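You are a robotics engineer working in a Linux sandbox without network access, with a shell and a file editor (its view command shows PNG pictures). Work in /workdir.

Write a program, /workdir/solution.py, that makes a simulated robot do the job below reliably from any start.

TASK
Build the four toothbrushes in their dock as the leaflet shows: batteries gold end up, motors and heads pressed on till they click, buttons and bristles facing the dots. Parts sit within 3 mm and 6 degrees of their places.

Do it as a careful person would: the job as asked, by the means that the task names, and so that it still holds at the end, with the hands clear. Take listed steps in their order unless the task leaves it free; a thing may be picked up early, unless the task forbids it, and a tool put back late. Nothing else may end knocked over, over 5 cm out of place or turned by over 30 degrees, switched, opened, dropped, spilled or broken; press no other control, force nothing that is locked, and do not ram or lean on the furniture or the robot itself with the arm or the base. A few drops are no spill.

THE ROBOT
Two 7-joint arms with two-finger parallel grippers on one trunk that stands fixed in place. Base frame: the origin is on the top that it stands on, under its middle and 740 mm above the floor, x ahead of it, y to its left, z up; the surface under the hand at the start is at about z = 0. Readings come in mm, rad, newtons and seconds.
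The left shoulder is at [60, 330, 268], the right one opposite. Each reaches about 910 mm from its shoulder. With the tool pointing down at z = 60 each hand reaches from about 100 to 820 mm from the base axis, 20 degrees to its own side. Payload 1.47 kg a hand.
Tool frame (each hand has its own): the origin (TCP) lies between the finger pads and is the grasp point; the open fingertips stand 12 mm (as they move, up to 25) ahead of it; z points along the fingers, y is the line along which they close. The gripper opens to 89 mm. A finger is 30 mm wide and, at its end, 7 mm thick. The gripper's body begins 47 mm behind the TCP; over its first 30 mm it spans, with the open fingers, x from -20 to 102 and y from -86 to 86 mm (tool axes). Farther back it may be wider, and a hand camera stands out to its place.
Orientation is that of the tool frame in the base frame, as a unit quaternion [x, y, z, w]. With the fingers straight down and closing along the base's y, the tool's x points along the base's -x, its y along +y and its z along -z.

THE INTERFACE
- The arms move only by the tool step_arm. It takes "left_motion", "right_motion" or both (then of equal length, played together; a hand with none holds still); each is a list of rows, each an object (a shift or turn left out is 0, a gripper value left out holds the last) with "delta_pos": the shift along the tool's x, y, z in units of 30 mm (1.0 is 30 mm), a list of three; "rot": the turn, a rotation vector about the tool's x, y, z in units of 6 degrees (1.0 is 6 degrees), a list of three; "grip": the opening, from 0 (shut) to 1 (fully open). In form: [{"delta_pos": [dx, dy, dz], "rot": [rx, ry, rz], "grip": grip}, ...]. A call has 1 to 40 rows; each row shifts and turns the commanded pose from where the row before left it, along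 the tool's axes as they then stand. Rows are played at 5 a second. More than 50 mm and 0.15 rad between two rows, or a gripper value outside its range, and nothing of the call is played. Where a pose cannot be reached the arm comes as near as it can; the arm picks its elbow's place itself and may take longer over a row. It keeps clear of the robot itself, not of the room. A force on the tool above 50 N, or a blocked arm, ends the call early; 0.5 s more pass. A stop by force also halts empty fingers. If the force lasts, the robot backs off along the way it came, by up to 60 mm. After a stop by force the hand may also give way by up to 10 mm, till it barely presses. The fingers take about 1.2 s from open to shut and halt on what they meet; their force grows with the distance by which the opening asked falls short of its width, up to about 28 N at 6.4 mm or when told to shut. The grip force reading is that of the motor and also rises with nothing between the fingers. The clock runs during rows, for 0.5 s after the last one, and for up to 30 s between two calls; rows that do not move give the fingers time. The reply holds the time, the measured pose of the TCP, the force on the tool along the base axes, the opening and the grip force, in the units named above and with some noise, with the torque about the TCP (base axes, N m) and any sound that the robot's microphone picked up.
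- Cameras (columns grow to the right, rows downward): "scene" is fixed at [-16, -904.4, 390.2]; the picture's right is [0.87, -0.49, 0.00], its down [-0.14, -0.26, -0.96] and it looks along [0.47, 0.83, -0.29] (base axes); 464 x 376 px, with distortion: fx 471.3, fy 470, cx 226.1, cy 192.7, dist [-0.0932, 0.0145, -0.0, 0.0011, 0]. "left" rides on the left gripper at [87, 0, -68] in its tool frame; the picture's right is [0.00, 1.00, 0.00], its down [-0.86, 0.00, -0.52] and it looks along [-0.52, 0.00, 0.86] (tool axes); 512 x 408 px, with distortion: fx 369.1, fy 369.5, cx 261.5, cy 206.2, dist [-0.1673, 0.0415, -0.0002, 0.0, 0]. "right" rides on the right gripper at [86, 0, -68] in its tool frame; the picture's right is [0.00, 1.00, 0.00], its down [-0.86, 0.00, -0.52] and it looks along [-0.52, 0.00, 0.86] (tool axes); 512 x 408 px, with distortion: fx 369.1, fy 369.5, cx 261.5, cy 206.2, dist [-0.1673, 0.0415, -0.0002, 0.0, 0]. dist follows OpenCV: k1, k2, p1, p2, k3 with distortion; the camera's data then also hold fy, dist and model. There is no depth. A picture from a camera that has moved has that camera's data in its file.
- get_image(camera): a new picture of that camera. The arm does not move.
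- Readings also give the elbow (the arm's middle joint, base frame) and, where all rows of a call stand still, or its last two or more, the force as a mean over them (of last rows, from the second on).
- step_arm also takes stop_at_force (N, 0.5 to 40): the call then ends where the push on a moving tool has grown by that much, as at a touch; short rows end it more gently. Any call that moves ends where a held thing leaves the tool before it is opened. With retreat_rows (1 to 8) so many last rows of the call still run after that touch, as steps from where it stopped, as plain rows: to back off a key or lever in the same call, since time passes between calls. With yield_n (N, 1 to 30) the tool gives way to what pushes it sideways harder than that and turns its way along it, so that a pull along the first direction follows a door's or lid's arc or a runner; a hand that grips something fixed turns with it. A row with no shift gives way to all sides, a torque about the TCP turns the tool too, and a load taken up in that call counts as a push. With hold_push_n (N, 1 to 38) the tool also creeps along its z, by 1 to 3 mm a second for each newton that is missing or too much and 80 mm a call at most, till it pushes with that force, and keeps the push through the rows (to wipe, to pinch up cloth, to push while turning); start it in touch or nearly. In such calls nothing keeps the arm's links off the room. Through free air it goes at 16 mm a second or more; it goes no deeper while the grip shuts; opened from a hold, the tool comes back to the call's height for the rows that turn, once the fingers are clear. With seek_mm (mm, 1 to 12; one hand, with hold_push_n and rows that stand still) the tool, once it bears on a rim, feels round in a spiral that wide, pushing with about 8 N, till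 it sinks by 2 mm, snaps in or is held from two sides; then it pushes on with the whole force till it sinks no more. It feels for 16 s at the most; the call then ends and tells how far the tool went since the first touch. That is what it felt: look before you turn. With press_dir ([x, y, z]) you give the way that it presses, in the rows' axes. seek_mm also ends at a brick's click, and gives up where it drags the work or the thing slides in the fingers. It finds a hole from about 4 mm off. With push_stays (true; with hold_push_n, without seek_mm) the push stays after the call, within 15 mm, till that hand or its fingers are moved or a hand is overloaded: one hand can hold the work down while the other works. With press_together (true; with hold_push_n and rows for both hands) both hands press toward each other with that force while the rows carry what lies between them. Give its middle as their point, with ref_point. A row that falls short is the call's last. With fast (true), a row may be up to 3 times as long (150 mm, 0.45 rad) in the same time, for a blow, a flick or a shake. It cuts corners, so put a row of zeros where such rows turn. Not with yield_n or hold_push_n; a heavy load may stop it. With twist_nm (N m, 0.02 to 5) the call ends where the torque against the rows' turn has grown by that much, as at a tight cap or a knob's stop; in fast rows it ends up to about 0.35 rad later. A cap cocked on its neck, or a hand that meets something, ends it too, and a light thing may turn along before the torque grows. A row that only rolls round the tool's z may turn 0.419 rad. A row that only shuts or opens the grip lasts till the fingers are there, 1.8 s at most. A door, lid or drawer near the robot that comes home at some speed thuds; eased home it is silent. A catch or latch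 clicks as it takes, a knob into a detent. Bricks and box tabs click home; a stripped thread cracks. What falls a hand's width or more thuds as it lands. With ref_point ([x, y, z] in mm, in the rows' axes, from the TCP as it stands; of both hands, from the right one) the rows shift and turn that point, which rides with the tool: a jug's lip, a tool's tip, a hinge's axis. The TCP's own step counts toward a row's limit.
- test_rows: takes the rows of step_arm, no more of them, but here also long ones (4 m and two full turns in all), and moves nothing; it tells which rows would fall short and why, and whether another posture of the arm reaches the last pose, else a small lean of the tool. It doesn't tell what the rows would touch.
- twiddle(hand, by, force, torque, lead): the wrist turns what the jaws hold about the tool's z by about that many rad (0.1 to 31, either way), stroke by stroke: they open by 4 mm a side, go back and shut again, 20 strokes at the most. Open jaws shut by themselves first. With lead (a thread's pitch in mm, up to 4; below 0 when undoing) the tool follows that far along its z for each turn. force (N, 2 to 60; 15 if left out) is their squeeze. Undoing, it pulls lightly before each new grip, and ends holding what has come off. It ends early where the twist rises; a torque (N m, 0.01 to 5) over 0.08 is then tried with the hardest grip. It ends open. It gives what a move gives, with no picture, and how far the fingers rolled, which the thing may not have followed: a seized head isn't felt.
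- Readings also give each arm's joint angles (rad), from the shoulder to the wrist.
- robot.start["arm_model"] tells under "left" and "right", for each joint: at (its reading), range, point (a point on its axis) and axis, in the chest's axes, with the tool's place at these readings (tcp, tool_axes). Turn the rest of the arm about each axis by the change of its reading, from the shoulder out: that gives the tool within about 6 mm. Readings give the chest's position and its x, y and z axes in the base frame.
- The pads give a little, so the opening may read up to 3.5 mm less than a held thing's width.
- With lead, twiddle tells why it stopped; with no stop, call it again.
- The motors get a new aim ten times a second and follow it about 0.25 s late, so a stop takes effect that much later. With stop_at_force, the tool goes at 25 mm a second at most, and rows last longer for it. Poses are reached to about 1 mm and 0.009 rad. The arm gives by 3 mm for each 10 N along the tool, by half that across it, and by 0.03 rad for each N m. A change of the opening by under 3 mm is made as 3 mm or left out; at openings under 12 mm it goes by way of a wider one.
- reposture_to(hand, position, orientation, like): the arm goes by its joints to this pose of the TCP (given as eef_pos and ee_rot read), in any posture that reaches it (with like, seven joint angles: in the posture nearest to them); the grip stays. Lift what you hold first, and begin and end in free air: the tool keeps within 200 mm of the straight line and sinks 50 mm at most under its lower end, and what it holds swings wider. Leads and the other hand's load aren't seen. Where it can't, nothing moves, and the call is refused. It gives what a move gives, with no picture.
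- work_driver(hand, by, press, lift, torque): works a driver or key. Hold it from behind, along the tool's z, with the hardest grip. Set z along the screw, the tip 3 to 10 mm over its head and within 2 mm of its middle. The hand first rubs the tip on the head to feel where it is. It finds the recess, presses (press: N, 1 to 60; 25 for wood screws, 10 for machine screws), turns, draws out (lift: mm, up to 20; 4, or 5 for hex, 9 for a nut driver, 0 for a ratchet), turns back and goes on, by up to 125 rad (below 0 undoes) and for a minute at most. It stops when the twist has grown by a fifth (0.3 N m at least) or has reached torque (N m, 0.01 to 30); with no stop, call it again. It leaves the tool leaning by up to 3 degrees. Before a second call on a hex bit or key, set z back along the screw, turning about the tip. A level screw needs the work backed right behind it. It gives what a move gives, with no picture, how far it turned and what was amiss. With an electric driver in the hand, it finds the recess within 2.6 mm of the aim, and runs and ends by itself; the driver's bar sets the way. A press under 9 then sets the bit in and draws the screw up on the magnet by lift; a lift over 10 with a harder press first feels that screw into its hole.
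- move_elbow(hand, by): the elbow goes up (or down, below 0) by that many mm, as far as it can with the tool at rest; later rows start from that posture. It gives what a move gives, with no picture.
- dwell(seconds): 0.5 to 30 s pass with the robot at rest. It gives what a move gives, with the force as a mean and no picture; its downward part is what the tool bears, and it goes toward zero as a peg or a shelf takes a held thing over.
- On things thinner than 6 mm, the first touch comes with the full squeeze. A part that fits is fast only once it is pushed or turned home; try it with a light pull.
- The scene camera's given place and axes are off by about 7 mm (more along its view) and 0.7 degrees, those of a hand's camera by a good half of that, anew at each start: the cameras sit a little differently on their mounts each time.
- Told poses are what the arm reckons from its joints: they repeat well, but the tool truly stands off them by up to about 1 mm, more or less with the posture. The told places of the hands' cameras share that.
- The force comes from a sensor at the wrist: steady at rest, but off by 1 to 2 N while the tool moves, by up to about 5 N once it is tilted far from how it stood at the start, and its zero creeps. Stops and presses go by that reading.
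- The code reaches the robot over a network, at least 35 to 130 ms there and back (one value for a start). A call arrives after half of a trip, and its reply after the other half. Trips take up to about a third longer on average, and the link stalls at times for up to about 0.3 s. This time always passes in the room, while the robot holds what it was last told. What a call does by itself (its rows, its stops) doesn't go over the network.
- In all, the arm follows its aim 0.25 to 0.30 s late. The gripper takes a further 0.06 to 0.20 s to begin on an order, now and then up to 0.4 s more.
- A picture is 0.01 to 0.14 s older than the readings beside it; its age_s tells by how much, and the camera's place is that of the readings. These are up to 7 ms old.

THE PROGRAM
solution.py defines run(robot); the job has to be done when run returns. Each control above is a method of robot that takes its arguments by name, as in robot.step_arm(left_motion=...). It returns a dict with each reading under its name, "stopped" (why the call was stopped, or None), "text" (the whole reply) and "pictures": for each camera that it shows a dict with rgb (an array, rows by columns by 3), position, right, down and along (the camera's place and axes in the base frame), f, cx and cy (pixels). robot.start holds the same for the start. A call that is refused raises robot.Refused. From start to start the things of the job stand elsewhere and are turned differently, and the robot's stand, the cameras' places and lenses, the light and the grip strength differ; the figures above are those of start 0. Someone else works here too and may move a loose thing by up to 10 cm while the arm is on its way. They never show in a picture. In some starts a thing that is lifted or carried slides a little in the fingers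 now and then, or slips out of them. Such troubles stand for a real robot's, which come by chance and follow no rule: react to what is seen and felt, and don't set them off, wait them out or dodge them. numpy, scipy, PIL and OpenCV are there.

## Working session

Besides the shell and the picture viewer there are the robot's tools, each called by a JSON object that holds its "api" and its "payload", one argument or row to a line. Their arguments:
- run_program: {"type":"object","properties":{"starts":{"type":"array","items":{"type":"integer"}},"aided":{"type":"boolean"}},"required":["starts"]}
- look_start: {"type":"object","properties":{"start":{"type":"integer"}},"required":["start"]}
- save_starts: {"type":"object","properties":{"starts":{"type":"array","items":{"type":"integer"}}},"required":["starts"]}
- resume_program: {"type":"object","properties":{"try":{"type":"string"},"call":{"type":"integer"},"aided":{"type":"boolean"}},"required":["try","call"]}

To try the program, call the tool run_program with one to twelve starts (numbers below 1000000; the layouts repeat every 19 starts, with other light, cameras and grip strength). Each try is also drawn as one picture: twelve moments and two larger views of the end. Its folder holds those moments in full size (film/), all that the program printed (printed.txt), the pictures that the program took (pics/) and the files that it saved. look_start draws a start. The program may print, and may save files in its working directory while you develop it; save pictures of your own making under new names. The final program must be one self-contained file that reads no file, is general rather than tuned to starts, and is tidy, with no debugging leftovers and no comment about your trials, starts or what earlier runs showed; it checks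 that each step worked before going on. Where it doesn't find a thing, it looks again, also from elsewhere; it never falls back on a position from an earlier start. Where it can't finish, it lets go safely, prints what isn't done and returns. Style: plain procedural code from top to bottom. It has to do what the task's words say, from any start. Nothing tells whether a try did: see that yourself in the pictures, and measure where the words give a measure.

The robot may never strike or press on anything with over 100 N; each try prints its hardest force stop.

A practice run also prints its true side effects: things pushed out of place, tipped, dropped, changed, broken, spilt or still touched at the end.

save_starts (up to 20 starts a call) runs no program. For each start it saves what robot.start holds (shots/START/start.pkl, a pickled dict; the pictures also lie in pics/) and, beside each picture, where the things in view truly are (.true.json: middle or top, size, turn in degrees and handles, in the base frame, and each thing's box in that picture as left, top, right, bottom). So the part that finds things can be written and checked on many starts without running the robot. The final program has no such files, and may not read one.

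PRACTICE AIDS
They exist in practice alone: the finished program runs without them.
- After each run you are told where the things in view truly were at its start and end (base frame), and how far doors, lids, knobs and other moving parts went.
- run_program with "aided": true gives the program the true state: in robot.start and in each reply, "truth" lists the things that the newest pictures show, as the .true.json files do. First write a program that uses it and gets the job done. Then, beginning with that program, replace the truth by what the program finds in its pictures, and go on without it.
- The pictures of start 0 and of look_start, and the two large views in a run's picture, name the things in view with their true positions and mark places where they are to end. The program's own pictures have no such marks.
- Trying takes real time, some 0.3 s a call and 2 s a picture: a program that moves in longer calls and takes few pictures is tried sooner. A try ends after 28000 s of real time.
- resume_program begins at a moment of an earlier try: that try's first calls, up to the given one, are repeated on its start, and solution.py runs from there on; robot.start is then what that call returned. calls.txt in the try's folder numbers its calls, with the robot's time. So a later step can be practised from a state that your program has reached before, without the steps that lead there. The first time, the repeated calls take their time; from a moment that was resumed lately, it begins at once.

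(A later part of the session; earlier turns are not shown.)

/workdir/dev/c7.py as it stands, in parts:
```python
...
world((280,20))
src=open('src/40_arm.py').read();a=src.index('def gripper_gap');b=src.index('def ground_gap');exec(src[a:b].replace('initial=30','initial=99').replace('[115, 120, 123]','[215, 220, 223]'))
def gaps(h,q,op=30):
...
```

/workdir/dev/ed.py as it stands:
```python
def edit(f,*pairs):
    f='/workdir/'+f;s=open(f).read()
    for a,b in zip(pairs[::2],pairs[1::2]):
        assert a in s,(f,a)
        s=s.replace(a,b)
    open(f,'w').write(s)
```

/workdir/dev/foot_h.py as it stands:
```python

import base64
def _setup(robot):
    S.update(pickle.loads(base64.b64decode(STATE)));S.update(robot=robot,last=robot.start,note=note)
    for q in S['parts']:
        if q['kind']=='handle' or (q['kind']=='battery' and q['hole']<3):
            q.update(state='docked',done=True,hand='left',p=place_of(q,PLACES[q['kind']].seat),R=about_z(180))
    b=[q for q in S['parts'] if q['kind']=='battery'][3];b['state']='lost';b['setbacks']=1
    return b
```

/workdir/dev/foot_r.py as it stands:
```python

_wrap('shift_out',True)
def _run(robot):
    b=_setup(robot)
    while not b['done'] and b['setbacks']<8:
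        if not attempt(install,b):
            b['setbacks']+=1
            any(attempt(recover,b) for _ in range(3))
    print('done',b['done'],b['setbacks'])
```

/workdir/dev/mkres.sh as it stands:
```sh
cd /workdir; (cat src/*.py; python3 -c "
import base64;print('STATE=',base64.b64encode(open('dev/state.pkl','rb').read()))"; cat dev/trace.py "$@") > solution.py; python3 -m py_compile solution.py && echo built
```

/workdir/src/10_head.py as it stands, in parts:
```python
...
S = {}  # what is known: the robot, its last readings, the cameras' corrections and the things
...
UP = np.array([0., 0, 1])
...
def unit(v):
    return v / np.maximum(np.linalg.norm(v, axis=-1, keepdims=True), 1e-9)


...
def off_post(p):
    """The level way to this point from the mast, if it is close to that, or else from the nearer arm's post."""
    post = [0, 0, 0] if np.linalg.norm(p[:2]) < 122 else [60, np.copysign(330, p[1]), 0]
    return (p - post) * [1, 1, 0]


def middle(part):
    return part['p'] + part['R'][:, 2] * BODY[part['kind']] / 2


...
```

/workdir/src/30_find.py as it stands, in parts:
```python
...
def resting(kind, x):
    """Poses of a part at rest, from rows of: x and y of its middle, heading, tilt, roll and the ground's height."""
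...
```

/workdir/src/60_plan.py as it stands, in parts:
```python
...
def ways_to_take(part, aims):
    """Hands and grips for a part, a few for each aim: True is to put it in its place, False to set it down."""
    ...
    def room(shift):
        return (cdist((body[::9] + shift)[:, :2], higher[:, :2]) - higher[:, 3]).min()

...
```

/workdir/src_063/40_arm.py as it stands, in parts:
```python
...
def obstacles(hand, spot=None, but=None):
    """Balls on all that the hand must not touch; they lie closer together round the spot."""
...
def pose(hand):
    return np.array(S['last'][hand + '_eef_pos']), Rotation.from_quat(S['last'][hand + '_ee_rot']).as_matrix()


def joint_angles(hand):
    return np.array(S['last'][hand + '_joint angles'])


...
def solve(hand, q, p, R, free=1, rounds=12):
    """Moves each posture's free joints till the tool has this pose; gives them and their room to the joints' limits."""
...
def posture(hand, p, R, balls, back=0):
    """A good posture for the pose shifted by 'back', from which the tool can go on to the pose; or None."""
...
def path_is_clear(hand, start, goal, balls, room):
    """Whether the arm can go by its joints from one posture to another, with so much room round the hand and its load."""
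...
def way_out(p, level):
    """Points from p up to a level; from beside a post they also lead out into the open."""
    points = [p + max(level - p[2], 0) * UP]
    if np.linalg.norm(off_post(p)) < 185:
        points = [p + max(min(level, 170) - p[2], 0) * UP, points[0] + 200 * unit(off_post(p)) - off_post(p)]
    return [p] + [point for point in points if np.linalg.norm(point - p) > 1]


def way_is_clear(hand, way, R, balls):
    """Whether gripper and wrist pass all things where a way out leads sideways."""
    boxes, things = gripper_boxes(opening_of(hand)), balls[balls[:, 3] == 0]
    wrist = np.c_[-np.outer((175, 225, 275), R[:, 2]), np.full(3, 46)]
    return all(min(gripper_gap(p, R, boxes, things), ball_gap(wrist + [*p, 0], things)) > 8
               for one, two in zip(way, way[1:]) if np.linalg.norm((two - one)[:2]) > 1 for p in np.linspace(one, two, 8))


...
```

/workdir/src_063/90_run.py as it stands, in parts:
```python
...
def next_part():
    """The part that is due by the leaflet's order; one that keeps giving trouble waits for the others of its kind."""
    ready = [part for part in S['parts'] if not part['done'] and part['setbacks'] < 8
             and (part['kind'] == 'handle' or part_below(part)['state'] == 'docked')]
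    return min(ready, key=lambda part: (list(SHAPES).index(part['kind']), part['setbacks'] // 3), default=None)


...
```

```bash
cd /workdir; export OMP_NUM_THREADS=1 OPENBLAS_NUM_THREADS=1; sed -n 905,935p runs/066_start263/calls.txt >/dev/null; cat > /tmp/t6.py <<'E'
import sys
sys.argv=['','src'];__name__='x'
exec(open('/workdir/dev/t_foot4.py').read())
b=[q for q in S['parts'] if q['kind']=='battery'][3]
def can_travel(hand,p,R,back):
    balls=obstacles(hand);q=posture(hand,p,R,balls,back)
    if q is None:return 'noposture'
    out=[]
    for level in range(100,451,35):
        start_p,start_R=pose(hand)
        going,coming=way_out(start_p,level),way_out(p+back,level)[::-1]
        (first,),_=solve(hand,joint_angles(hand)[None],going[-1],start_R)
        (last,),room=solve(hand,q[None],coming[0],R)
        c=(room[0]>0.03,path_is_clear(hand,first,last,balls,15),way_is_clear(hand,coming,R,balls))
        out.append(''.join('.x'[not k] for k in c))
    return out,[w.round().tolist() for w in coming]
for (x,y,yaw) in ((31,70,-56),(70,40,-56),(50,80,-56),(80,30,-56)):
    p,R=resting('battery',np.array([[x,y,yaw,90,0,0.]]));b.update(p=p[0],R=R[0],state='loose',hemmed_in=True)
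    print(x,y,middle(b))
    for hand,g,_ in ways_to_take(b,(False,)):
        S['last'][hand+'_opening']=g['opening']
        print(hand,round(g['cost'],1),g['p'].round(),g['R'][:,2].round(2),g['R'][:,0].round(2),can_travel(hand,g['p'],g['R'],g['back']))
E
timeout 500 python3 /tmp/t6.py
```

```text
31 70 [31. 70.  7.]
left 7.5 [17. 90. 32.] [ 0.3 -0.4 -0.9] [-0.5  0.7 -0.5] (['.x.', '.x.', '.x.', '.x.', '.x.', 'xx.', 'xx.', 'xx.', 'xx.', 'xx.', 'xx.'], [[11.0, 200.0, 450.0], [6.0, 108.0, 170.0], [6.0, 108.0, 78.0]])
left 7.7 [17. 90. 32.] [ 0.3 -0.4 -0.9] [ 0.5 -0.7  0.5] (['.x.', '.x.', '.x.', '.x.', '.x.', 'xx.', 'xx.', 'xx.', 'xx.', 'xx.', 'xx.'], [[11.0, 200.0, 450.0], [6.0, 108.0, 170.0], [6.0, 108.0, 78.0]])
right 4.2 [17. 91. 30.] [ 0.1 -0.2 -1. ] [-0.5  0.8 -0.3] (['.x.', '.x.', '.x.', '.x.', '.x.', '.x.', '.x.', '.x.', '.x.', 'xx.', 'xx.'], [[9.0, 200.0, 450.0], [5.0, 108.0, 170.0], [5.0, 108.0, 76.0]])
right 5.7 [21. 86. 31.] [ 0.2 -0.3 -0.9] [-0.5  0.8 -0.4] (['.x.', '.x.', '.x.', '.x.', '.x.', '.x.', '.x.', '.x.', 'xx.', 'xx.', 'xx.'], [[-2.0, 200.0, 450.0], [-1.0, 117.0, 170.0], [-1.0, 117.0, 63.0]])
right 7.1 [15. 94. 31.] [ 0.3 -0.5 -0.8] [-0.4  0.7 -0.6] (['.x.', '.x.', '.x.', '.x.', '.x.', 'xx.', 'xx.', 'xx.', 'xx.', 'xx.', 'xx.'], [[6.0, 200.0, 450.0], [3.0, 111.0, 170.0], [3.0, 111.0, 76.0]])
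right 7.3 [15. 94. 31.] [ 0.3 -0.5 -0.8] [ 0.4 -0.7  0.6] (['.x.', '.x.', '.x.', '.x.', '.x.', 'xx.', 'xx.', 'xx.', 'xx.', 'xx.', 'xx.'], [[6.0, 200.0, 450.0], [3.0, 111.0, 170.0], [3.0, 111.0, 76.0]])
right 7.5 [15. 93. 29.] [ 0.4 -0.6 -0.7] [ 0.4 -0.6  0.7] (['.x.', '.x.', '.x.', '.x.', '.x.', '.x.', '.x.', '.x.', 'xx.', 'xx.', 'xx.'], [[-6.0, 125.0, 450.0], [-6.0, 125.0, 61.0]])
right 7.5 [17. 90. 32.] [ 0.3 -0.4 -0.9] [-0.5  0.7 -0.5] (['.x.', '.x.', '.x.', '.x.', '.x.', '.x.', '.x.', 'xx.', 'xx.', 'xx.', 'xx.'], [[11.0, 200.0, 450.0], [6.0, 108.0, 170.0], [6.0, 108.0, 78.0]])
right 9.9 [19. 87. 28.] [ 0.4 -0.7 -0.6] [ 0.3 -0.5  0.8] (['xx.', 'xx.', 'xx.', 'xx.', 'xx.', 'xx.', 'xx.', 'xx.', 'xx.', 'xx.', 'xx.'], [[-3.0, 200.0, 450.0], [-2.0, 119.0, 170.0], [-2.0, 119.0, 60.0]])
right 10.3 [19. 88. 26.] [ 0.5 -0.7 -0.5] [ 0.3 -0.4  0.9] (['xx.', 'xx.', 'xx.', 'xx.', 'xx.', 'xx.', 'xx.', 'xx.', 'xx.', 'xx.', 'xx.'], [[-4.0, 200.0, 450.0], [-2.0, 120.0, 170.0], [-2.0, 120.0, 58.0]])
70 40 [70. 40.  7.]
left 11.6 [87. 14. 27.] [-0.5  0.7 -0.5] [-0.3  0.4  0.9] (['.x.', '.x.', '...', '...', '...', '...', '...', '...', '...', 'x..', 'x..'], [[195.0, -44.0, 450.0], [114.0, -26.0, 170.0], [114.0, -26.0, 40.0]])
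left 6.5 [74. 42. 28.] [-0.3 -0.2 -0.9] [ 0.8  0.5 -0.4] (['.x.', '...', '...', '...', '...', '...', '...', '...', '...', '...', '...'], [[172.0, 102.0, 450.0], [91.0, 54.0, 170.0], [91.0, 54.0, 73.0]])
left 7.1 [71. 40. 28.] [-0.4 -0.3 -0.9] [ 0.7  0.5 -0.5] (['.x.', '...', '...', '...', '...', '...', '...', '...', '...', '...', '...'], [[172.0, 102.0, 450.0], [88.0, 52.0, 170.0], [88.0, 52.0, 74.0]])
left 7.6 [73. 42. 28.] [-0.5 -0.3 -0.8] [ 0.7  0.4 -0.6] (['.x.', '...', '...', '...', '...', '...', '...', '...', '...', '...', '...'], [[172.0, 102.0, 450.0], [90.0, 54.0, 170.0], [90.0, 54.0, 73.0]])
left 8.0 [75. 43. 27.] [-0.6 -0.4 -0.7] [-0.6 -0.4  0.7] (['.x.', '...', '...', '...', '...', '...', '...', '...', '...', '...', '...'], [[107.0, 65.0, 450.0], [107.0, 65.0, 60.0]])
left 8.6 [74. 43. 27.] [-0.2 -0.1 -1. ] [ 0.8  0.5 -0.3] (['.x.', '...', '...', '...', '...', '...', '...', '...', '...', '...', '...'], [[106.0, 64.0, 450.0], [106.0, 64.0, 59.0]])
left 8.9 [78. 45. 27.] [-0.7 -0.4 -0.6] [-0.5 -0.3  0.8] (['.x.', '...', '...', '...', '...', '...', '...', '...', '...', '...', '...'], [[110.0, 67.0, 450.0], [110.0, 67.0, 59.0]])
left 9.8 [79. 46. 25.] [-0.7 -0.5 -0.5] [-0.4 -0.3  0.9] (['.x.', '...', '...', '...', '...', '...', '...', '...', '...', '...', '...'], [[111.0, 68.0, 450.0], [111.0, 68.0, 57.0]])
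right 11.6 [87. 14. 27.] [-0.5  0.7 -0.5] [-0.3  0.4  0.9] (['.x.', '.x.', '.x.', '...', '...', '...', '...', '...', '...', 'x..', 'x..'], [[195.0, -44.0, 450.0], [114.0, -26.0, 170.0], [114.0, -26.0, 40.0]])
right 6.5 [74. 42. 28.] [-0.3 -0.2 -0.9] [ 0.8  0.5 -0.4] (['.x.', '.x.', '...', '...', '...', '...', '...', '...', '...', '...', '...'], [[172.0, 102.0, 450.0], [91.0, 54.0, 170.0], [91.0, 54.0, 73.0]])
right 7.1 [71. 40. 28.] [-0.4 -0.3 -0.9] [ 0.7  0.5 -0.5] (['.x.', '.x.', '...', '...', '...', '...', '...', '...', '...', '...', '...'], [[172.0, 102.0, 450.0], [88.0, 52.0, 170.0], [88.0, 52.0, 74.0]])
right 7.6 [73. 42. 28.] [-0.5 -0.3 -0.8] [ 0.7  0.4 -0.6] (['.x.', '.x.', '...', '...', '...', '...', '...', '...', '...', '...', '...'], [[172.0, 102.0, 450.0], [90.0, 54.0, 170.0], [90.0, 54.0, 73.0]])
right 8.0 [75. 43. 27.] [-0.6 -0.4 -0.7] [-0.6 -0.4  0.7] (['.x.', '.x.', '...', '...', '...', '...', '...', '...', '...', '...', '...'], [[107.0, 65.0, 450.0], [107.0, 65.0, 60.0]])
right 8.6 [74. 43. 27.] [-0.2 -0.1 -1. ] [ 0.8  0.5 -0.3] (['.x.', '...', '...', '...', '...', '...', '...', '...', '...', '...', '...'], [[106.0, 64.0, 450.0], [106.0, 64.0, 59.0]])
right 8.9 [78. 45. 27.] [-0.7 -0.4 -0.6] [-0.5 -0.3  0.8] (['.x.', '.x.', '...', '...', '...', '...', '...', '...', '...', '...', '...'], [[110.0, 67.0, 450.0], [110.0, 67.0, 59.0]])
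right 9.8 [79. 46. 25.] [-0.7 -0.5 -0.5] [-0.4 -0.3  0.9] (['.x.', '.x.', '...', '...', '...', '...', '...', '...', '...', '...', '...'], [[111.0, 68.0, 450.0], [111.0, 68.0, 57.0]])
50 80 [50. 80.  7.]
left 6.5 [54. 83. 27.] [-0.2 -0.1 -1. ] [ 0.8  0.5 -0.3] (['xx.', '...', '...', '...', '...', '...', '...', '...', '...', '...', '...'], [[121.0, 159.0, 450.0], [72.0, 95.0, 170.0], [72.0, 95.0, 72.0]])
left 7.5 [55. 84. 28.] [-0.5 -0.3 -0.8] [-0.7 -0.4  0.6] (['.x.', '.x.', '.x.', '...', '...', '...', '...', '...', '...', 'x..', 'x..'], [[121.0, 159.0, 450.0], [73.0, 95.0, 170.0], [73.0, 95.0, 74.0]])
left 8.0 [55. 83. 27.] [-0.6 -0.4 -0.7] [-0.6 -0.4  0.7] (['.x.', '.x.', '.x.', '...', '...', '...', '...', '...', '...', '...', '...'], [[87.0, 105.0, 450.0], [87.0, 105.0, 60.0]])
left 8.9 [58. 85. 27.] [-0.7 -0.4 -0.6] [-0.5 -0.3  0.8] (['.x.', '.x.', '.x.', '...', '...', '...', '...', '...', '...', '...', '...'], [[90.0, 107.0, 450.0], [90.0, 107.0, 59.0]])
left 9.8 [59. 86. 25.] [-0.7 -0.5 -0.5] [-0.4 -0.3  0.9] (['.x.', '.x.', '.x.', '.x.', '...', '...', '...', '...', '...', '...', '...'], [[91.0, 108.0, 450.0], [91.0, 108.0, 57.0]])
left 10.1 [62. 88. 26.] [-0.1 -0.1 -1. ] [ 0.8  0.6 -0.1] (['.x.', '...', '...', '...', '...', '...', '...', '...', '...', '...', '...'], [[80.0, 100.0, 450.0], [80.0, 100.0, 71.0]])
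right 1.4 [42. 92. 29.] [ 0.1 -0.2 -1. ] [-0.5  0.8 -0.3] (['.x.', '.x.', '.x.', '.x.', '.x.', '.x.', '.x.', '.x.', '.x.', '.x.', 'xx.'], [[83.0, 182.0, 450.0], [42.0, 92.0, 170.0], [42.0, 92.0, 79.0]])
right 2.5 [42. 92. 29.] [ 0.2 -0.3 -0.9] [-0.5  0.8 -0.4] (['.x.', '.x.', '.x.', '.x.', '.x.', '.x.', '.x.', '.x.', '.x.', 'xx.', 'xx.'], [[84.0, 182.0, 450.0], [42.0, 92.0, 170.0], [42.0, 92.0, 79.0]])
right 2.8 [39. 96. 29.] [ 0.1 -0.1 -1. ] [-0.6  0.8 -0.1] (['.x.', '.x.', '.x.', '.x.', '.x.', '.x.', '.x.', '.x.', '.x.', '.x.', '.x.'], [[47.0, 194.0, 450.0], [27.0, 113.0, 170.0], [27.0, 113.0, 74.0]])
right 4.2 [45. 87. 30.] [ 0.3 -0.4 -0.9] [-0.5  0.7 -0.5] (['.x.', '.x.', '.x.', '.x.', '.x.', '.x.', '.x.', '.x.', '.x.', 'xx.', 'xx.'], [[92.0, 178.0, 450.0], [45.0, 87.0, 170.0], [45.0, 87.0, 80.0]])
right 5.0 [42. 93. 30.] [ 0.3 -0.5 -0.8] [-0.4  0.7 -0.6] (['.x.', '.x.', '.x.', '.x.', '.x.', '.x.', '.x.', 'xx.', 'xx.', 'xx.', 'xx.'], [[82.0, 182.0, 450.0], [42.0, 93.0, 170.0], [42.0, 93.0, 80.0]])
right 6.0 [46. 87. 29.] [ 0.4 -0.6 -0.7] [ 0.4 -0.6  0.7] (['.x.', '.x.', '.x.', '.x.', '.x.', '.x.', '.x.', 'xx.', 'xx.', 'xx.', 'xx.'], [[93.0, 177.0, 450.0], [46.0, 87.0, 170.0], [46.0, 87.0, 79.0]])
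right 6.5 [54. 83. 27.] [-0.2 -0.1 -1. ] [ 0.8  0.5 -0.3] (['.x.', '.x.', '.x.', '.x.', '.x.', '.x.', '.x.', '.x.', '.x.', '.x.', '...'], [[121.0, 159.0, 450.0], [72.0, 95.0, 170.0], [72.0, 95.0, 72.0]])
right 6.5 [54. 82. 28.] [-0.3 -0.2 -0.9] [ 0.8  0.5 -0.4] (['.x.', '.x.', '.x.', '.x.', '.x.', '.x.', '.x.', '.x.', '.x.', '.x.', '...'], [[120.0, 160.0, 450.0], [71.0, 94.0, 170.0], [71.0, 94.0, 73.0]])
80 30 [80. 30.  7.]
left 8.0 [95.  8. 27.] [-0.5  0.7 -0.5] [-0.3  0.4  0.9] (['.x.', '.x.', '...', '...', '...', '...', '...', '...', '...', '...', 'x..'], [[199.0, -17.0, 450.0], [107.0, -9.0, 170.0], [107.0, -9.0, 72.0]])
left 11.4 [96.  6. 30.] [-0.4  0.7 -0.6] [-0.3  0.5  0.8] (['.x.', '.x.', '...', '...', '...', '...', '...', '...', '...', '...', 'x..'], [[199.0, -21.0, 450.0], [108.0, -12.0, 170.0], [108.0, -12.0, 75.0]])
left 6.5 [84. 32. 28.] [-0.3 -0.2 -0.9] [ 0.8  0.5 -0.4] (['.x.', '...', '...', '...', '...', '...', '...', '...', '...', '...', '...'], [[183.0, 80.0, 450.0], [101.0, 44.0, 170.0], [101.0, 44.0, 73.0]])
left 7.1 [81. 30. 28.] [-0.4 -0.3 -0.9] [ 0.7  0.5 -0.5] (['.x.', '.x.', '...', '...', '...', '...', '...', '...', '...', '...', '...'], [[184.0, 79.0, 450.0], [98.0, 42.0, 170.0], [98.0, 42.0, 74.0]])
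left 7.9 [84. 33. 27.] [-0.2 -0.1 -1. ] [ 0.8  0.5 -0.3] (['.x.', '...', '...', '...', '...', '...', '...', '...', '...', '...', '...'], [[116.0, 54.0, 450.0], [116.0, 54.0, 59.0]])
left 8.0 [85. 33. 27.] [-0.6 -0.4 -0.7] [-0.6 -0.4  0.7] (['.x.', '...', '...', '...', '...', '...', '...', '...', '...', '...', '...'], [[117.0, 55.0, 450.0], [117.0, 55.0, 60.0]])
left 8.6 [83. 32. 28.] [-0.5 -0.3 -0.8] [ 0.7  0.4 -0.6] (['.x.', '.x.', '...', '...', '...', '...', '...', '...', '...', '...', '...'], [[183.0, 80.0, 450.0], [100.0, 44.0, 170.0], [100.0, 44.0, 73.0]])
left 8.9 [88. 35. 27.] [-0.7 -0.4 -0.6] [-0.5 -0.3  0.8] (['.x.', '...', '...', '...', '...', '...', '...', '...', '...', '...', '...'], [[120.0, 57.0, 450.0], [120.0, 57.0, 59.0]])
right 8.0 [95.  8. 27.] [-0.5  0.7 -0.5] [-0.3  0.4  0.9] (['.x.', '.x.', '.x.', '...', '...', '...', '...', '...', '...', '...', 'x..'], [[199.0, -17.0, 450.0], [107.0, -9.0, 170.0], [107.0, -9.0, 72.0]])
right 11.4 [96.  6. 30.] [-0.4  0.7 -0.6] [-0.3  0.5  0.8] (['.x.', '.x.', '.x.', '...', '...', '...', '...', '...', '...', '...', '...'], [[199.0, -21.0, 450.0], [108.0, -12.0, 170.0], [108.0, -12.0, 75.0]])
right 6.5 [84. 32. 28.] [-0.3 -0.2 -0.9] [ 0.8  0.5 -0.4] (['.x.', '.x.', '...', '...', '...', '...', '...', '...', '...', '...', '...'], [[183.0, 80.0, 450.0], [101.0, 44.0, 170.0], [101.0, 44.0, 73.0]])
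right 7.1 [81. 30. 28.] [-0.4 -0.3 -0.9] [ 0.7  0.5 -0.5] (['.x.', '.x.', '...', '...', '...', '...', '...', '...', '...', '...', '...'], [[184.0, 79.0, 450.0], [98.0, 42.0, 170.0], [98.0, 42.0, 74.0]])
right 7.9 [84. 33. 27.] [-0.2 -0.1 -1. ] [ 0.8  0.5 -0.3] (['.x.', '...', '...', '...', '...', '...', '...', '...', '...', '...', '...'], [[116.0, 54.0, 450.0], [116.0, 54.0, 59.0]])
right 8.0 [85. 33. 27.] [-0.6 -0.4 -0.7] [-0.6 -0.4  0.7] (['.x.', '.x.', '...', '...', '...', '...', '...', '...', '...', '...', '...'], [[117.0, 55.0, 450.0], [117.0, 55.0, 60.0]])
right 8.6 [83. 32. 28.] [-0.5 -0.3 -0.8] [ 0.7  0.4 -0.6] (['.x.', '.x.', '...', '...', '...', '...', '...', '...', '...', '...', '...'], [[183.0, 80.0, 450.0], [100.0, 44.0, 170.0], [100.0, 44.0, 73.0]])
right 8.9 [88. 35. 27.] [-0.7 -0.4 -0.6] [-0.5 -0.3  0.8] (['.x.', '.x.', '...', '...', '...', '...', '...', '...', '...', '...', '...'], [[120.0, 57.0, 450.0], [120.0, 57.0, 59.0]])
```

```bash
cd /workdir; export OMP_NUM_THREADS=1 OPENBLAS_NUM_THREADS=1; python3 - <<'E'
exec(open('dev/ed.py').read())
edit('src/40_arm.py','''    """Points from p up to a level; from beside a post they also lead out into the open."""
    points = [p + max(level - p[2], 0) * UP]
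    if np.linalg.norm(off_post(p)) < 185:
        points = [p + max(min(level, 170) - p[2], 0) * UP, points[0] + 200 * unit(off_post(p)) - off_post(p)]
''','''    """Points from p up to a level; from beside the mast or a post they also lead out into the open."""
    points, by_mast = [p + max(level - p[2], 0) * UP], np.linalg.norm(p[:2]) < 145
    if by_mast or np.linalg.norm(off_post(p)) < 185:
        outward = [200 - p[0], 0, 0] if by_mast else 200 * unit(off_post(p)) - off_post(p)
        points = [p + max(min(level, 170) - p[2], 0) * UP, points[0] + outward]
''')
edit('src/90_run.py',"part['setbacks'] < 8","part['setbacks'] < 10")
E
sed -i 's/for (x,y,yaw) in .*/for (x,y,yaw) in ((31,70,-56),(0,75,0),(50,80,-56),(10,140,30),(30,-60,30)):/' /tmp/t6.py; timeout 500 python3 /tmp/t6.py | cut -c1-190; cat src/50_look.py
```

```text
31 70 [31. 70.  7.]
left 7.5 [17. 90. 32.] [ 0.3 -0.4 -0.9] [-0.5  0.7 -0.5] (['.x.', '.x.', '...', '...', 'x..', 'x..', 'x..', 'x..', 'x..', 'xx.', 'xx.'], [[200.0, 108.0, 450.0], [6.0, 108.0, 170.0], [6.0, 10
left 7.7 [17. 90. 32.] [ 0.3 -0.4 -0.9] [ 0.5 -0.7  0.5] (['.x.', '.x.', '...', '...', 'x..', 'x..', 'x..', 'x..', 'x..', 'xx.', 'xx.'], [[200.0, 108.0, 450.0], [6.0, 108.0, 170.0], [6.0, 10
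right 4.2 [17. 91. 30.] [ 0.1 -0.2 -1. ] [-0.5  0.8 -0.3] (['.x.', '.x.', '.x.', '.x.', '.x.', '.x.', '.x.', '.x.', '.x.', '...', '...'], [[200.0, 108.0, 450.0], [5.0, 108.0, 170.0], [5.0, 1
right 5.7 [21. 86. 31.] [ 0.2 -0.3 -0.9] [-0.5  0.8 -0.4] (['.x.', '.x.', '.x.', '.x.', '.x.', '.x.', '.x.', '.x.', '.x.', '.x.', '...'], [[200.0, 117.0, 450.0], [-1.0, 117.0, 170.0], [-1.0,
right 7.1 [15. 94. 31.] [ 0.3 -0.5 -0.8] [-0.4  0.7 -0.6] (['.x.', '.x.', '.x.', '.x.', '.x.', '.x.', '.x.', '.x.', '.x.', '.x.', '.x.'], [[200.0, 111.0, 450.0], [3.0, 111.0, 170.0], [3.0, 1
right 7.3 [15. 94. 31.] [ 0.3 -0.5 -0.8] [ 0.4 -0.7  0.6] (['.x.', '.x.', '.x.', '.x.', '.x.', '.x.', '.x.', '.x.', '.x.', '.x.', '.x.'], [[200.0, 111.0, 450.0], [3.0, 111.0, 170.0], [3.0, 1
right 7.5 [15. 93. 29.] [ 0.4 -0.6 -0.7] [ 0.4 -0.6  0.7] (['.x.', '.x.', '.x.', '.x.', '.x.', '.x.', '.x.', '.x.', '.x.', '.x.', 'xx.'], [[200.0, 125.0, 450.0], [-6.0, 125.0, 170.0], [-6.0,
right 7.5 [17. 90. 32.] [ 0.3 -0.4 -0.9] [-0.5  0.7 -0.5] (['.x.', '.x.', '.x.', '.x.', '.x.', '.x.', '.x.', '.x.', '.x.', '.x.', '...'], [[200.0, 108.0, 450.0], [6.0, 108.0, 170.0], [6.0, 1
right 9.9 [19. 87. 28.] [ 0.4 -0.7 -0.6] [ 0.3 -0.5  0.8] (['.x.', '.x.', '.x.', '.x.', '.x.', '.x.', '.x.', '.x.', '.x.', '.x.', 'xx.'], [[200.0, 119.0, 450.0], [-2.0, 119.0, 170.0], [-2.0,
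right 10.3 [19. 88. 26.] [ 0.5 -0.7 -0.5] [ 0.3 -0.4  0.9] (['.x.', '.x.', '.x.', '.x.', '.x.', '.x.', '.x.', '.x.', '.x.', '.x.', 'xx.'], [[200.0, 120.0, 450.0], [-2.0, 120.0, 170.0], [-2.0
0 75 [ 0. 75.  7.]
left 7.8 [ 0. 80. 27.] [-0.  -0.3 -1. ] [ 0.   1.  -0.3] (['.x.', '.x.', '...', '...', 'x..', 'x..', 'x..', 'x..', 'x..', 'xx.', 'xx.'], [[200.0, 119.0, 450.0], [0.0, 119.0, 170.0], [0.0, 11
right 6.3 [ 0. 79. 28.] [-0.  -0.4 -0.9] [ 0.   0.9 -0.4] (['.x.', '.x.', '...', '.x.', '...', '...', '...', '...', '...', '...', '...'], [[200.0, 100.0, 450.0], [0.0, 100.0, 170.0], [0.0, 1
right 7.8 [ 0. 80. 27.] [-0.  -0.3 -1. ] [ 0.   1.  -0.3] (['.x.', '.x.', '.x.', '.x.', '.x.', '...', '...', '...', '...', '...', '...'], [[200.0, 119.0, 450.0], [0.0, 119.0, 170.0], [0.0, 1
right 10.4 [ 0. 90. 26.] [-0.  -0.1 -1. ] [ 0.   1.  -0.1] (['.x.', '.x.', '.x.', '.x.', '...', '...', '...', '...', '...', '...', '...'], [[200.0, 128.0, 450.0], [0.0, 128.0, 170.0], [0.0, 
50 80 [50. 80.  7.]
left 6.5 [54. 83. 27.] [-0.2 -0.1 -1. ] [ 0.8  0.5 -0.3] (['.x.', '.x.', '...', '...', '...', '...', '...', '...', '...', '...', '...'], [[200.0, 95.0, 450.0], [72.0, 95.0, 170.0], [72.0, 95
left 7.5 [55. 84. 28.] [-0.5 -0.3 -0.8] [-0.7 -0.4  0.6] (['.x.', '.x.', '.x.', '...', '...', '...', '...', '...', '...', 'x..', 'x..'], [[200.0, 95.0, 450.0], [73.0, 95.0, 170.0], [73.0, 95
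left 8.0 [55. 83. 27.] [-0.6 -0.4 -0.7] [-0.6 -0.4  0.7] (['.x.', '.x.', '.x.', '.x.', '...', '...', '...', '...', 'x..', 'x..', 'x..'], [[200.0, 105.0, 450.0], [87.0, 105.0, 170.0], [87.0, 
left 8.9 [58. 85. 27.] [-0.7 -0.4 -0.6] [-0.5 -0.3  0.8] (['.x.', '.x.', '.x.', '.x.', '.x.', '...', '...', 'x..', 'x..', 'x..', 'x..'], [[200.0, 107.0, 450.0], [90.0, 107.0, 170.0], [90.0, 
left 9.8 [59. 86. 25.] [-0.7 -0.5 -0.5] [-0.4 -0.3  0.9] (['.x.', '.x.', 'xx.', 'xx.', 'xx.', 'xx.', 'x..', 'x..', 'x..', 'x..', 'x..'], [[200.0, 108.0, 450.0], [91.0, 108.0, 170.0], [91.0, 
left 10.1 [62. 88. 26.] [-0.1 -0.1 -1. ] [ 0.8  0.6 -0.1] (['.x.', '.x.', '...', '...', '...', '...', '...', '...', '...', '...', '...'], [[200.0, 100.0, 450.0], [80.0, 100.0, 170.0], [80.0,
right 1.4 [42. 92. 29.] [ 0.1 -0.2 -1. ] [-0.5  0.8 -0.3] (['.x.', '.x.', '.x.', '.x.', '.x.', '.x.', '.x.', '.x.', '...', '...', '...'], [[200.0, 92.0, 450.0], [42.0, 92.0, 170.0], [42.0, 9
right 2.5 [42. 92. 29.] [ 0.2 -0.3 -0.9] [-0.5  0.8 -0.4] (['.x.', '.x.', '.x.', '.x.', '.x.', '.x.', '.x.', '.x.', '.x.', '...', '...'], [[200.0, 92.0, 450.0], [42.0, 92.0, 170.0], [42.0, 9
right 2.8 [39. 96. 29.] [ 0.1 -0.1 -1. ] [-0.6  0.8 -0.1] (['.x.', '.x.', '.x.', '.x.', '.x.', '.x.', '.x.', '.x.', '.x.', '...', '...'], [[200.0, 113.0, 450.0], [27.0, 113.0, 170.0], [27.0,
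right 4.2 [45. 87. 30.] [ 0.3 -0.4 -0.9] [-0.5  0.7 -0.5] (['.x.', '.x.', '.x.', '.x.', '.x.', '.x.', '.x.', '.x.', '.x.', '...', '...'], [[200.0, 87.0, 450.0], [45.0, 87.0, 170.0], [45.0, 8
right 5.0 [42. 93. 30.] [ 0.3 -0.5 -0.8] [-0.4  0.7 -0.6] (['.x.', '.x.', '.x.', '.x.', '.x.', '.x.', '.x.', '.x.', '.x.', '.x.', '...'], [[200.0, 93.0, 450.0], [42.0, 93.0, 170.0], [42.0, 9
right 6.0 [46. 87. 29.] [ 0.4 -0.6 -0.7] [ 0.4 -0.6  0.7] (['.x.', '.x.', '.x.', '.x.', '.x.', '.x.', '.x.', '.x.', '.x.', '.x.', '.x.'], [[200.0, 87.0, 450.0], [46.0, 87.0, 170.0], [46.0, 8
right 6.5 [54. 83. 27.] [-0.2 -0.1 -1. ] [ 0.8  0.5 -0.3] (['.x.', '.x.', '...', '...', '...', '...', '...', '...', '...', '...', '...'], [[200.0, 95.0, 450.0], [72.0, 95.0, 170.0], [72.0, 9
right 6.5 [54. 82. 28.] [-0.3 -0.2 -0.9] [ 0.8  0.5 -0.4] (['.x.', '.x.', '...', '...', '...', '...', '...', '...', '...', '...', '...'], [[200.0, 94.0, 450.0], [71.0, 94.0, 170.0], [71.0, 9
10 140 [ 10. 140.   7.]
left 5.8 [ 21. 146.  29.] [-0.6 -0.3 -0.7] [-0.6 -0.3  0.7] (['.x.', '.x.', '...', '...', '...', '...', '...', '...', '...', '...', 'x..'], [[21.0, 146.0, 450.0], [21.0, 146.0, 79.0]])
left 7.1 [ 19. 145.  26.] [-0.8 -0.4 -0.5] [-0.4 -0.2  0.9] (['.x.', '.x.', '.x.', '...', '...', '...', '...', '...', '...', '...', '...'], [[19.0, 145.0, 450.0], [19.0, 145.0, 76.0]])
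left 0.2 [ 11. 140.  26.] [ 0.  0. -1.] [-0.9 -0.5  0. ] (['.x.', 'xx.', 'x..', 'x..', 'x..', 'x..', 'x..', 'xx.', 'xx.', 'xx.', 'xx.'], [[200.0, 140.0, 450.0], [11.0, 140.0, 170.0], [11.0, 
left 0.3 [  8. 139.  28.] [ 0.1  0.1 -1. ] [-0.9 -0.5 -0.1] (['.x.', '...', '...', '...', '...', '...', '...', '...', '...', '...', '...'], [[200.0, 139.0, 450.0], [8.0, 139.0, 170.0], [8.0,
left 0.5 [ 11. 140.  26.] [ 0.  0. -1.] [0.9 0.5 0. ] (['.x.', 'xx.', 'x..', 'x..', 'x..', 'x..', 'x..', 'xx.', 'xx.', 'xx.', 'xx.'], [[200.0, 140.0, 450.0], [11.0, 140.0, 170.0], [11.0, 140
left 0.9 [  7. 138.  29.] [ 0.2  0.1 -1. ] [-0.8 -0.5 -0.3] (['.x.', '...', '...', '...', '...', '...', '...', '...', '...', '...', '...'], [[200.0, 138.0, 450.0], [7.0, 138.0, 170.0], [7.0,
left 1.2 [  7. 138.  29.] [ 0.2  0.1 -1. ] [0.8 0.5 0.3] (['.x.', '...', '...', '...', '...', '...', '...', '...', '...', '...', '...'], [[200.0, 138.0, 450.0], [7.0, 138.0, 170.0], [7.0, 13
left 4.3 [ 10. 140.  24.] [ 0.  0. -1.] [-0.5  0.9  0. ] (['.x.', '.x.', '.x.', '.x.', '.x.', '...', '...', '...', 'x..', 'x..', 'x..'], [[200.0, 140.0, 450.0], [10.0, 140.0, 170.0], [10.0, 
right 7.1 [ 19. 145.  26.] [-0.8 -0.4 -0.5] [-0.4 -0.2  0.9] (['.x.', '.x.', '.x.', '.x.', '.x.', '.x.', '.x.', '.x.', '.x.', '.x.', '.x.'], [[19.0, 145.0, 450.0], [19.0, 145.0, 76.0]])
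right 0.2 [ 11. 140.  26.] [ 0.  0. -1.] [-0.9 -0.5  0. ] (['.x.', '.x.', '...', '...', '...', '...', '...', '...', '...', '...', '...'], [[200.0, 140.0, 450.0], [11.0, 140.0, 170.0], [11.0,
right 0.3 [ 13. 142.  27.] [-0.1 -0.1 -1. ] [-0.9 -0.5  0.1] (['.x.', '.x.', '...', '...', '...', '...', '...', '...', '...', '...', '...'], [[200.0, 142.0, 450.0], [13.0, 142.0, 170.0], [13
right 0.3 [  8. 139.  28.] [ 0.1  0.1 -1. ] [-0.9 -0.5 -0.1] (['.x.', '.x.', '.x.', '...', '...', '...', '...', '...', '...', '...', '...'], [[200.0, 139.0, 450.0], [8.0, 139.0, 170.0], [8.0
right 0.5 [ 11. 140.  26.] [ 0.  0. -1.] [0.9 0.5 0. ] (['.x.', '.x.', '...', '...', '...', '...', '...', '...', '...', '...', '...'], [[200.0, 140.0, 450.0], [11.0, 140.0, 170.0], [11.0, 14
right 0.6 [ 13. 142.  27.] [-0.1 -0.1 -1. ] [ 0.9  0.5 -0.1] (['.x.', '.x.', '...', '...', '...', '...', '...', '...', '...', '...', '...'], [[200.0, 142.0, 450.0], [13.0, 142.0, 170.0], [13
right 0.6 [  8. 139.  28.] [ 0.1  0.1 -1. ] [0.9 0.5 0.1] (['.x.', '.x.', '.x.', '...', '...', '...', '...', '...', '...', '...', '...'], [[200.0, 139.0, 450.0], [8.0, 139.0, 170.0], [8.0, 1
right 0.9 [  7. 138.  29.] [ 0.2  0.1 -1. ] [-0.8 -0.5 -0.3] (['.x.', '.x.', '.x.', '.x.', '.x.', '.x.', '...', '...', '...', '...', '...'], [[200.0, 138.0, 450.0], [7.0, 138.0, 170.0], [7.0
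30 -60 [ 30. -60.   7.]
# ---------------------------------------------------------------- looking

def picture(hand):
    call('dwell', seconds=0.5)
    return make_view(S['robot'].get_image(camera=hand)['pictures'][hand], hand, pose(hand), opening_of(hand))


def look_from(hand, eye, target, yaw):
    """A picture with the camera at 'eye' and the target clear of the fingers, or None if the hand can't go there."""
    along = unit(target - eye)
    across = unit(np.cross(along, np.cross(about_z(yaw)[:, 1], along)))
    R = np.stack([np.cross(across, along), across, along], 1) @ about_y(21)
    p = eye - R @ EYE
    boxes = gripper_boxes(89)
    park(OTHER[hand])
    if gripper_gap(p, R, boxes, obstacles(hand)) < 22 or ground_gap(p[None], R, boxes)[0] < 60 or not travel(hand, p, R):
        return None
    set_opening(hand, 89)
    return picture(hand)


def look_round(hand, target, bearings, distance=200, tilt=33):
    """Pictures of a point from about these sides, by this hand or, where it cannot get there, by the other."""
    hands, views = [one for one in (hand, OTHER[hand]) if not holds(one)], []
    for bearing in bearings:
        for one, farther, aside, twist in itertools.product(hands, (0, 40, 90), (0, 30, -30), (0, 50, -50)):
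            eye = target + (distance + farther) * about_z(bearing + aside) @ about_y(tilt) @ UP
            view = look_from(one, eye, target, bearing + aside + twist + 180)
            if view:
                views.append(view)
                break
    return views


def survey_views(hand, rear):
    """Pictures of this hand's half of the table, from slightly other places each time; half of them aim so far to the rear."""
    views = []
    for y, eye_x, target_x in ((80, -30, -rear), (80, 20, 150), (260, 20, 150), (260, -30, -rear), (440, -30, -rear), (440, 20, 150)):
        station = S['board'][0] + [-32, SIDE[hand] * y, 0] + RANDOM.uniform(-25, 25, 3) * [1, 1, 0]
        yaw = SIDE[hand] * np.clip((SIDE[hand] * station[1] - 180) * 0.12, 0, 45)
        views.append(look_from(hand, station + [eye_x, 0, 400], station + [target_x, 0, 0], yaw))
    return [view for view in views if view]


def find_dock(hand, centre, span):
    """Looks for the dock from high above, round this point."""
    for dx, dy in ((0, 0), (-70, 0), (0, 130), (0, -130), (70, 0)):
        view = look_from(hand, centre + [dx - 40, dy, 420], centre + [dx, dy, 0], 0)
        if view:
            score, dock = match_dock(view, centre + [dx, dy, 0], span, range(-36, 37, 4), [0], 3)
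            if score > (0.4 if others() else 0.6):
                shift_dock(*dock)
                return view
    raise Trouble('the dock was not found')


def check_dock(hand):
    """Makes sure that the dock is where it is thought to be."""
    for _ in range(3):
        views = look_round(hand, S['dock'][0], (180,), 270, 25)
        if views and fit_dock(views):
            return
        find_dock(hand, S['dock'][0], 120)
    raise Trouble('the dock does not show clearly')


def get_bearings():
    """Finds the dock, sets both cameras right by it, and then finds everything else."""
    find_dock('right', S['dock'][0], 170)
    views = []
    for hand in ('left', 'right'):
        side = SIDE[hand]
        S['board'] = (S['dock'][0] + S['dock'][1] @ [32, 0, BOARD_TOP - DOCK_TOP], S['dock'][1])
        close = []
        for higher in (0, 40, 80):
            for x, y, yaw in ((-130, 0, 0), (0, 60, 10), (0, 110, 90), (40, 0, 180), (0, -90, 235)):
                eye = S['dock'][0] + [x, side * y, 225 + higher]
                close.append(look_from(hand, eye, S['dock'][0], side * yaw))
            close.append(look_from(hand, S['dock'][0] + [-30, side * 60, 330], S['dock'][0] + [-60, side * 110, 0], 0))
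            close = [view for view in close if view]
            if calibrate(hand, close):
                break
        else:
            raise Trouble(f'the {hand} camera does not show the dock well enough')
        wide = survey_views(hand, 120)
        balance(hand, close + wide)
        views += close + wide
    S['board'] = (S['dock'][0] + S['dock'][1] @ [32, 0, BOARD_TOP - DOCK_TOP], S['dock'][1])
    S['leaflet'], S['cloths'] = find_leaflet(views), find_cloths(views)
    for hole, colour in enumerate(read_dots(views)):
        for kind, paint in zip(SHAPES, (colour, 'gold', colour, RING_FOR[colour], colour)):
            S['parts'].append({'kind': kind, 'colour': paint, 'hole': hole, 'state': 'lost', 'setbacks': 0,
                               'regrips': [], 'hemmed_in': False, 'clicked': False, 'done': False})
    find_parts(views, S['parts'])


def survey():
    """Looks over the whole table again for all parts that are not yet in the dock."""
    views = survey_views('left', 165) + survey_views('right', 165)
    check_dock('right')
    S['cloths'] = find_cloths(views)
    find_parts(views, [part for part in S['parts'] if part['state'] != 'docked'])
    S['decoys'] = []


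def nearer_hand(X):
    return 'left' if X[1] > 0 else 'right'


def find_open_end(handle, views):
    """Makes the handle's z axis run to its open end; one that lies is also looked at from low before each end."""
    if abs(handle['R'][2, 2]) < 0.5:
        ends = heading(handle['R'][:, 2]) + np.array([0, 180])
        views = views + look_round(nearer_hand(middle(handle)), middle(handle), ends, 190, 55)
    other_way = dict(handle)
    turn_over(other_way)
    if bore_shows(handle, views) < bore_shows(other_way, views):
        turn_over(handle)


def inspect(part):
    """Takes a close look at a loose part and its neighbours; searches for it if it is not where it was."""
    for look in range(5):
        if part['state'] == 'lost':
            survey()
        if part['state'] == 'lost':
            continue
        spot = middle(part)
        hand, outward = nearer_hand(spot), heading(off_post(spot))
        if np.linalg.norm(off_post(spot)) < 150:
            views = look_round(hand, spot, outward + np.array([0, 50, -50])) + look_round(hand, spot, [outward], 220, 56)
        elif abs(part['R'][2, 2]) < 0.95:
            views = look_round(hand, spot, heading(part['R'][:, 2]) + np.array([0, 180, 90]))
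        else:
            views = look_round(hand, spot, (180, 60, -60))
        found = search(part, views, spot, (30, 30)) if views else {'score': 0}
        if found['score'] > max(CLEAR - 0.02 * (look + part['setbacks']), 0.18):
            part.update(found)
            refine(part, views)
            if part['kind'] == 'handle':
                find_open_end(part, views)
            for other in others(part):
                if other['state'] == 'loose' and np.linalg.norm(middle(other) - spot) < 110:
                    found = search(other, views, middle(other), (20, 20))
                    if found['score'] > CLEAR:
                        other.update(found)
            return
        found = search(part, views, spot, (140, 140)) if views else found
        if found['score'] > CLEAR:
            part.update(found)
        else:
            part['state'] = 'lost'
            S['decoys'].append(spot)
    raise Trouble(f'the {name(part)} was not found')
```

```bash
cd /workdir; sed -i "s/b\['setbacks'\]<8/b['setbacks']<10/" dev/foot_r.py; bash dev/mkres.sh dev/foot_h.py dev/foot_r.py; python3 -m py_compile solution.py
```

```text
built
```

{"api": "resume_program", "payload": {
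  "try": "063_start263",
  "call": 551,
  "aided": true
}}

```text
start 263: the program ran to its end; ended at 1689 s after 423 calls; force stops 0; side effects: none; picture: runs/067_start263/film.png
truly, at the start (base frame, mm): blue brush handle middle [326.0, 177.0, 51.0], turned 64.0 degrees; toothbrush battery middle [182.0, 203.0, 25.0], turned 157.0 degrees; yellow name ring middle [197.0, -308.0, 10.0], turned -76.0 degrees; pink brush handle middle [494.0, 103.0, 51.0], turned -154.0 degrees; toothbrush battery middle [225.0, 241.0, 37.0], turned -67.0 degrees; green name ring middle [264.0, -388.0, 17.0], turned -112.0 degrees; orange brush handle middle [509.0, 411.0, 51.0], turned -175.0 degrees; toothbrush battery middle [274.0, 219.0, 37.0], turned -150.0 degrees; teal brush handle middle [381.0, 365.0, 51.0], turned 71.0 degrees; toothbrush battery middle [317.0, 396.0, 37.0], turned -90.0 degrees; red name ring middle [245.0, -196.0, 17.0], turned -126.0 degrees; blue brush motor middle [534.0, -236.0, 12.0], turned -4.0 degrees; blue brush head middle [360.0, -294.0, 50.0], turned -90.0 degrees; pink brush motor middle [453.0, -304.0, 25.0], turned -112.0 degrees; pink brush head middle [360.0, -170.0, 50.0], turned -90.0 degrees; orange brush motor middle [466.0, -94.0, 25.0], turned 29.0 degrees
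truly, at the end (base frame, mm): blue brush handle middle [330.0, 110.0, 59.0], turned 65.0 degrees; toothbrush battery middle [330.0, 50.0, 87.0], turned 66.0 degrees; yellow name ring middle [197.0, -308.0, 10.0], turned -76.0 degrees; pink brush handle middle [330.0, 50.0, 59.0], turned -153.0 degrees; toothbrush battery middle [329.0, -9.0, 87.0], turned -49.0 degrees; green name ring middle [264.0, -388.0, 17.0], turned -112.0 degrees; orange brush handle middle [330.0, -10.0, 59.0], turned -176.0 degrees; toothbrush battery middle [43.0, 31.0, 7.0], turned 36.0 degrees; purple name ring middle [85.0, -139.0, 5.0], turned 114.0 degrees; teal brush handle middle [331.0, -70.0, 59.0], turned 71.0 degrees; red name ring middle [245.0, -196.0, 17.0], turned -126.0 degrees; blue brush motor middle [534.0, -236.0, 12.0], turned -4.0 degrees; blue brush head middle [360.0, -294.0, 50.0], turned -90.0 degrees; pink brush motor middle [450.0, -303.0, 24.0], turned 161.0 degrees; pink brush head middle [360.0, -170.0, 50.0], turned -90.0 degrees; orange brush motor middle [465.0, -92.0, 24.0], turned 117.0 degrees
Setback: there is no way to grip the gold battery
Setback: there is no way to grip the gold battery
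Setback: there is no way to grip the gold battery
Setback: there is no way to grip the gold battery
Setback: there is no way to grip the gold battery
Setback: there is no way to grip the gold battery
Setback: there is no way to grip the gold battery
Setback: there is no way to grip the gold battery
Setback: there is no way to grip the gold battery
done False 10
```

```bash
cd /workdir; grep -E "stop|refine|TROUBLE pick" runs/067_start263/log.txt | cut -c1-200
```

```text
[80|17]   refine gold battery (view,view,view,view) -> None score 0.35 mid [50.2 21.9  7.3] tilt 91 head -53 T[-1.6  0.7 -0.3] tilt 90 yaw 37.0
[84|17]   TROUBLE pick there is no way to grip the gold battery
[114|21]   refine gold battery (view,view,view,view) -> None score 0.46 mid [49.9 21.7  7.1] tilt 91 head -53 T[-1.3  0.9 -0.1] tilt 90 yaw 37.0
[118|21]   TROUBLE pick there is no way to grip the gold battery
[134|21]      stop [79.8, 9.2, 30.5] [-0.1, -1.0, 0.2]  []
[170|25]   refine gold battery (view,view,view,view) -> None score 0.46 mid [52.  18.9  7.3] tilt 91 head -54 T[-1.4  1.7 -0.3] tilt 90 yaw 36.0
[174|25]   TROUBLE pick there is no way to grip the gold battery
[190|25]      stop [81.4, 8.9, 30.5] [-0.3, -0.7, 0.3]  []
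[229|29]   refine gold battery (view,view,view,view) -> None score 0.51 mid [43.6 30.3  7.1] tilt 90 head -55 T[-1.1  1.3 -0.1] tilt 90 yaw 36.0
[233|29]   TROUBLE pick there is no way to grip the gold battery
[267|33]   refine gold battery (view,view,view,view) -> None score 0.51 mid [43.6 30.3  7.1] tilt 90 head -54 T[-1.1  1.3 -0.1] tilt 90 yaw 36.0
[271|33]   TROUBLE pick there is no way to grip the gold battery
[305|37]   refine gold battery (view,view,view,view) -> None score 0.52 mid [43.7 30.6  7.4] tilt 90 head -54 T[-1.2  1.  -0.4] tilt 90 yaw 36.0
[309|37]   TROUBLE pick there is no way to grip the gold battery
[343|41]   refine gold battery (view,view,view,view) -> None score 0.52 mid [43.4 30.4  7. ] tilt 90 head -55 T[-0.8  1.2 -0. ] tilt 90 yaw 36.0
[347|41]   TROUBLE pick there is no way to grip the gold battery
[381|45]   refine gold battery (view,view,view,view) -> None score 0.52 mid [43.5 30.4  7. ] tilt 90 head -55 T[-1.   1.3  0. ] tilt 90 yaw 36.0
[385|45]   TROUBLE pick there is no way to grip the gold battery
[419|49]   refine gold battery (view,view,view,view) -> None score 0.52 mid [43.5 30.6  7.1] tilt 90 head -55 T[-0.9  1.  -0.1] tilt 90 yaw 36.0
[423|49]   TROUBLE pick there is no way to grip the gold battery
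```

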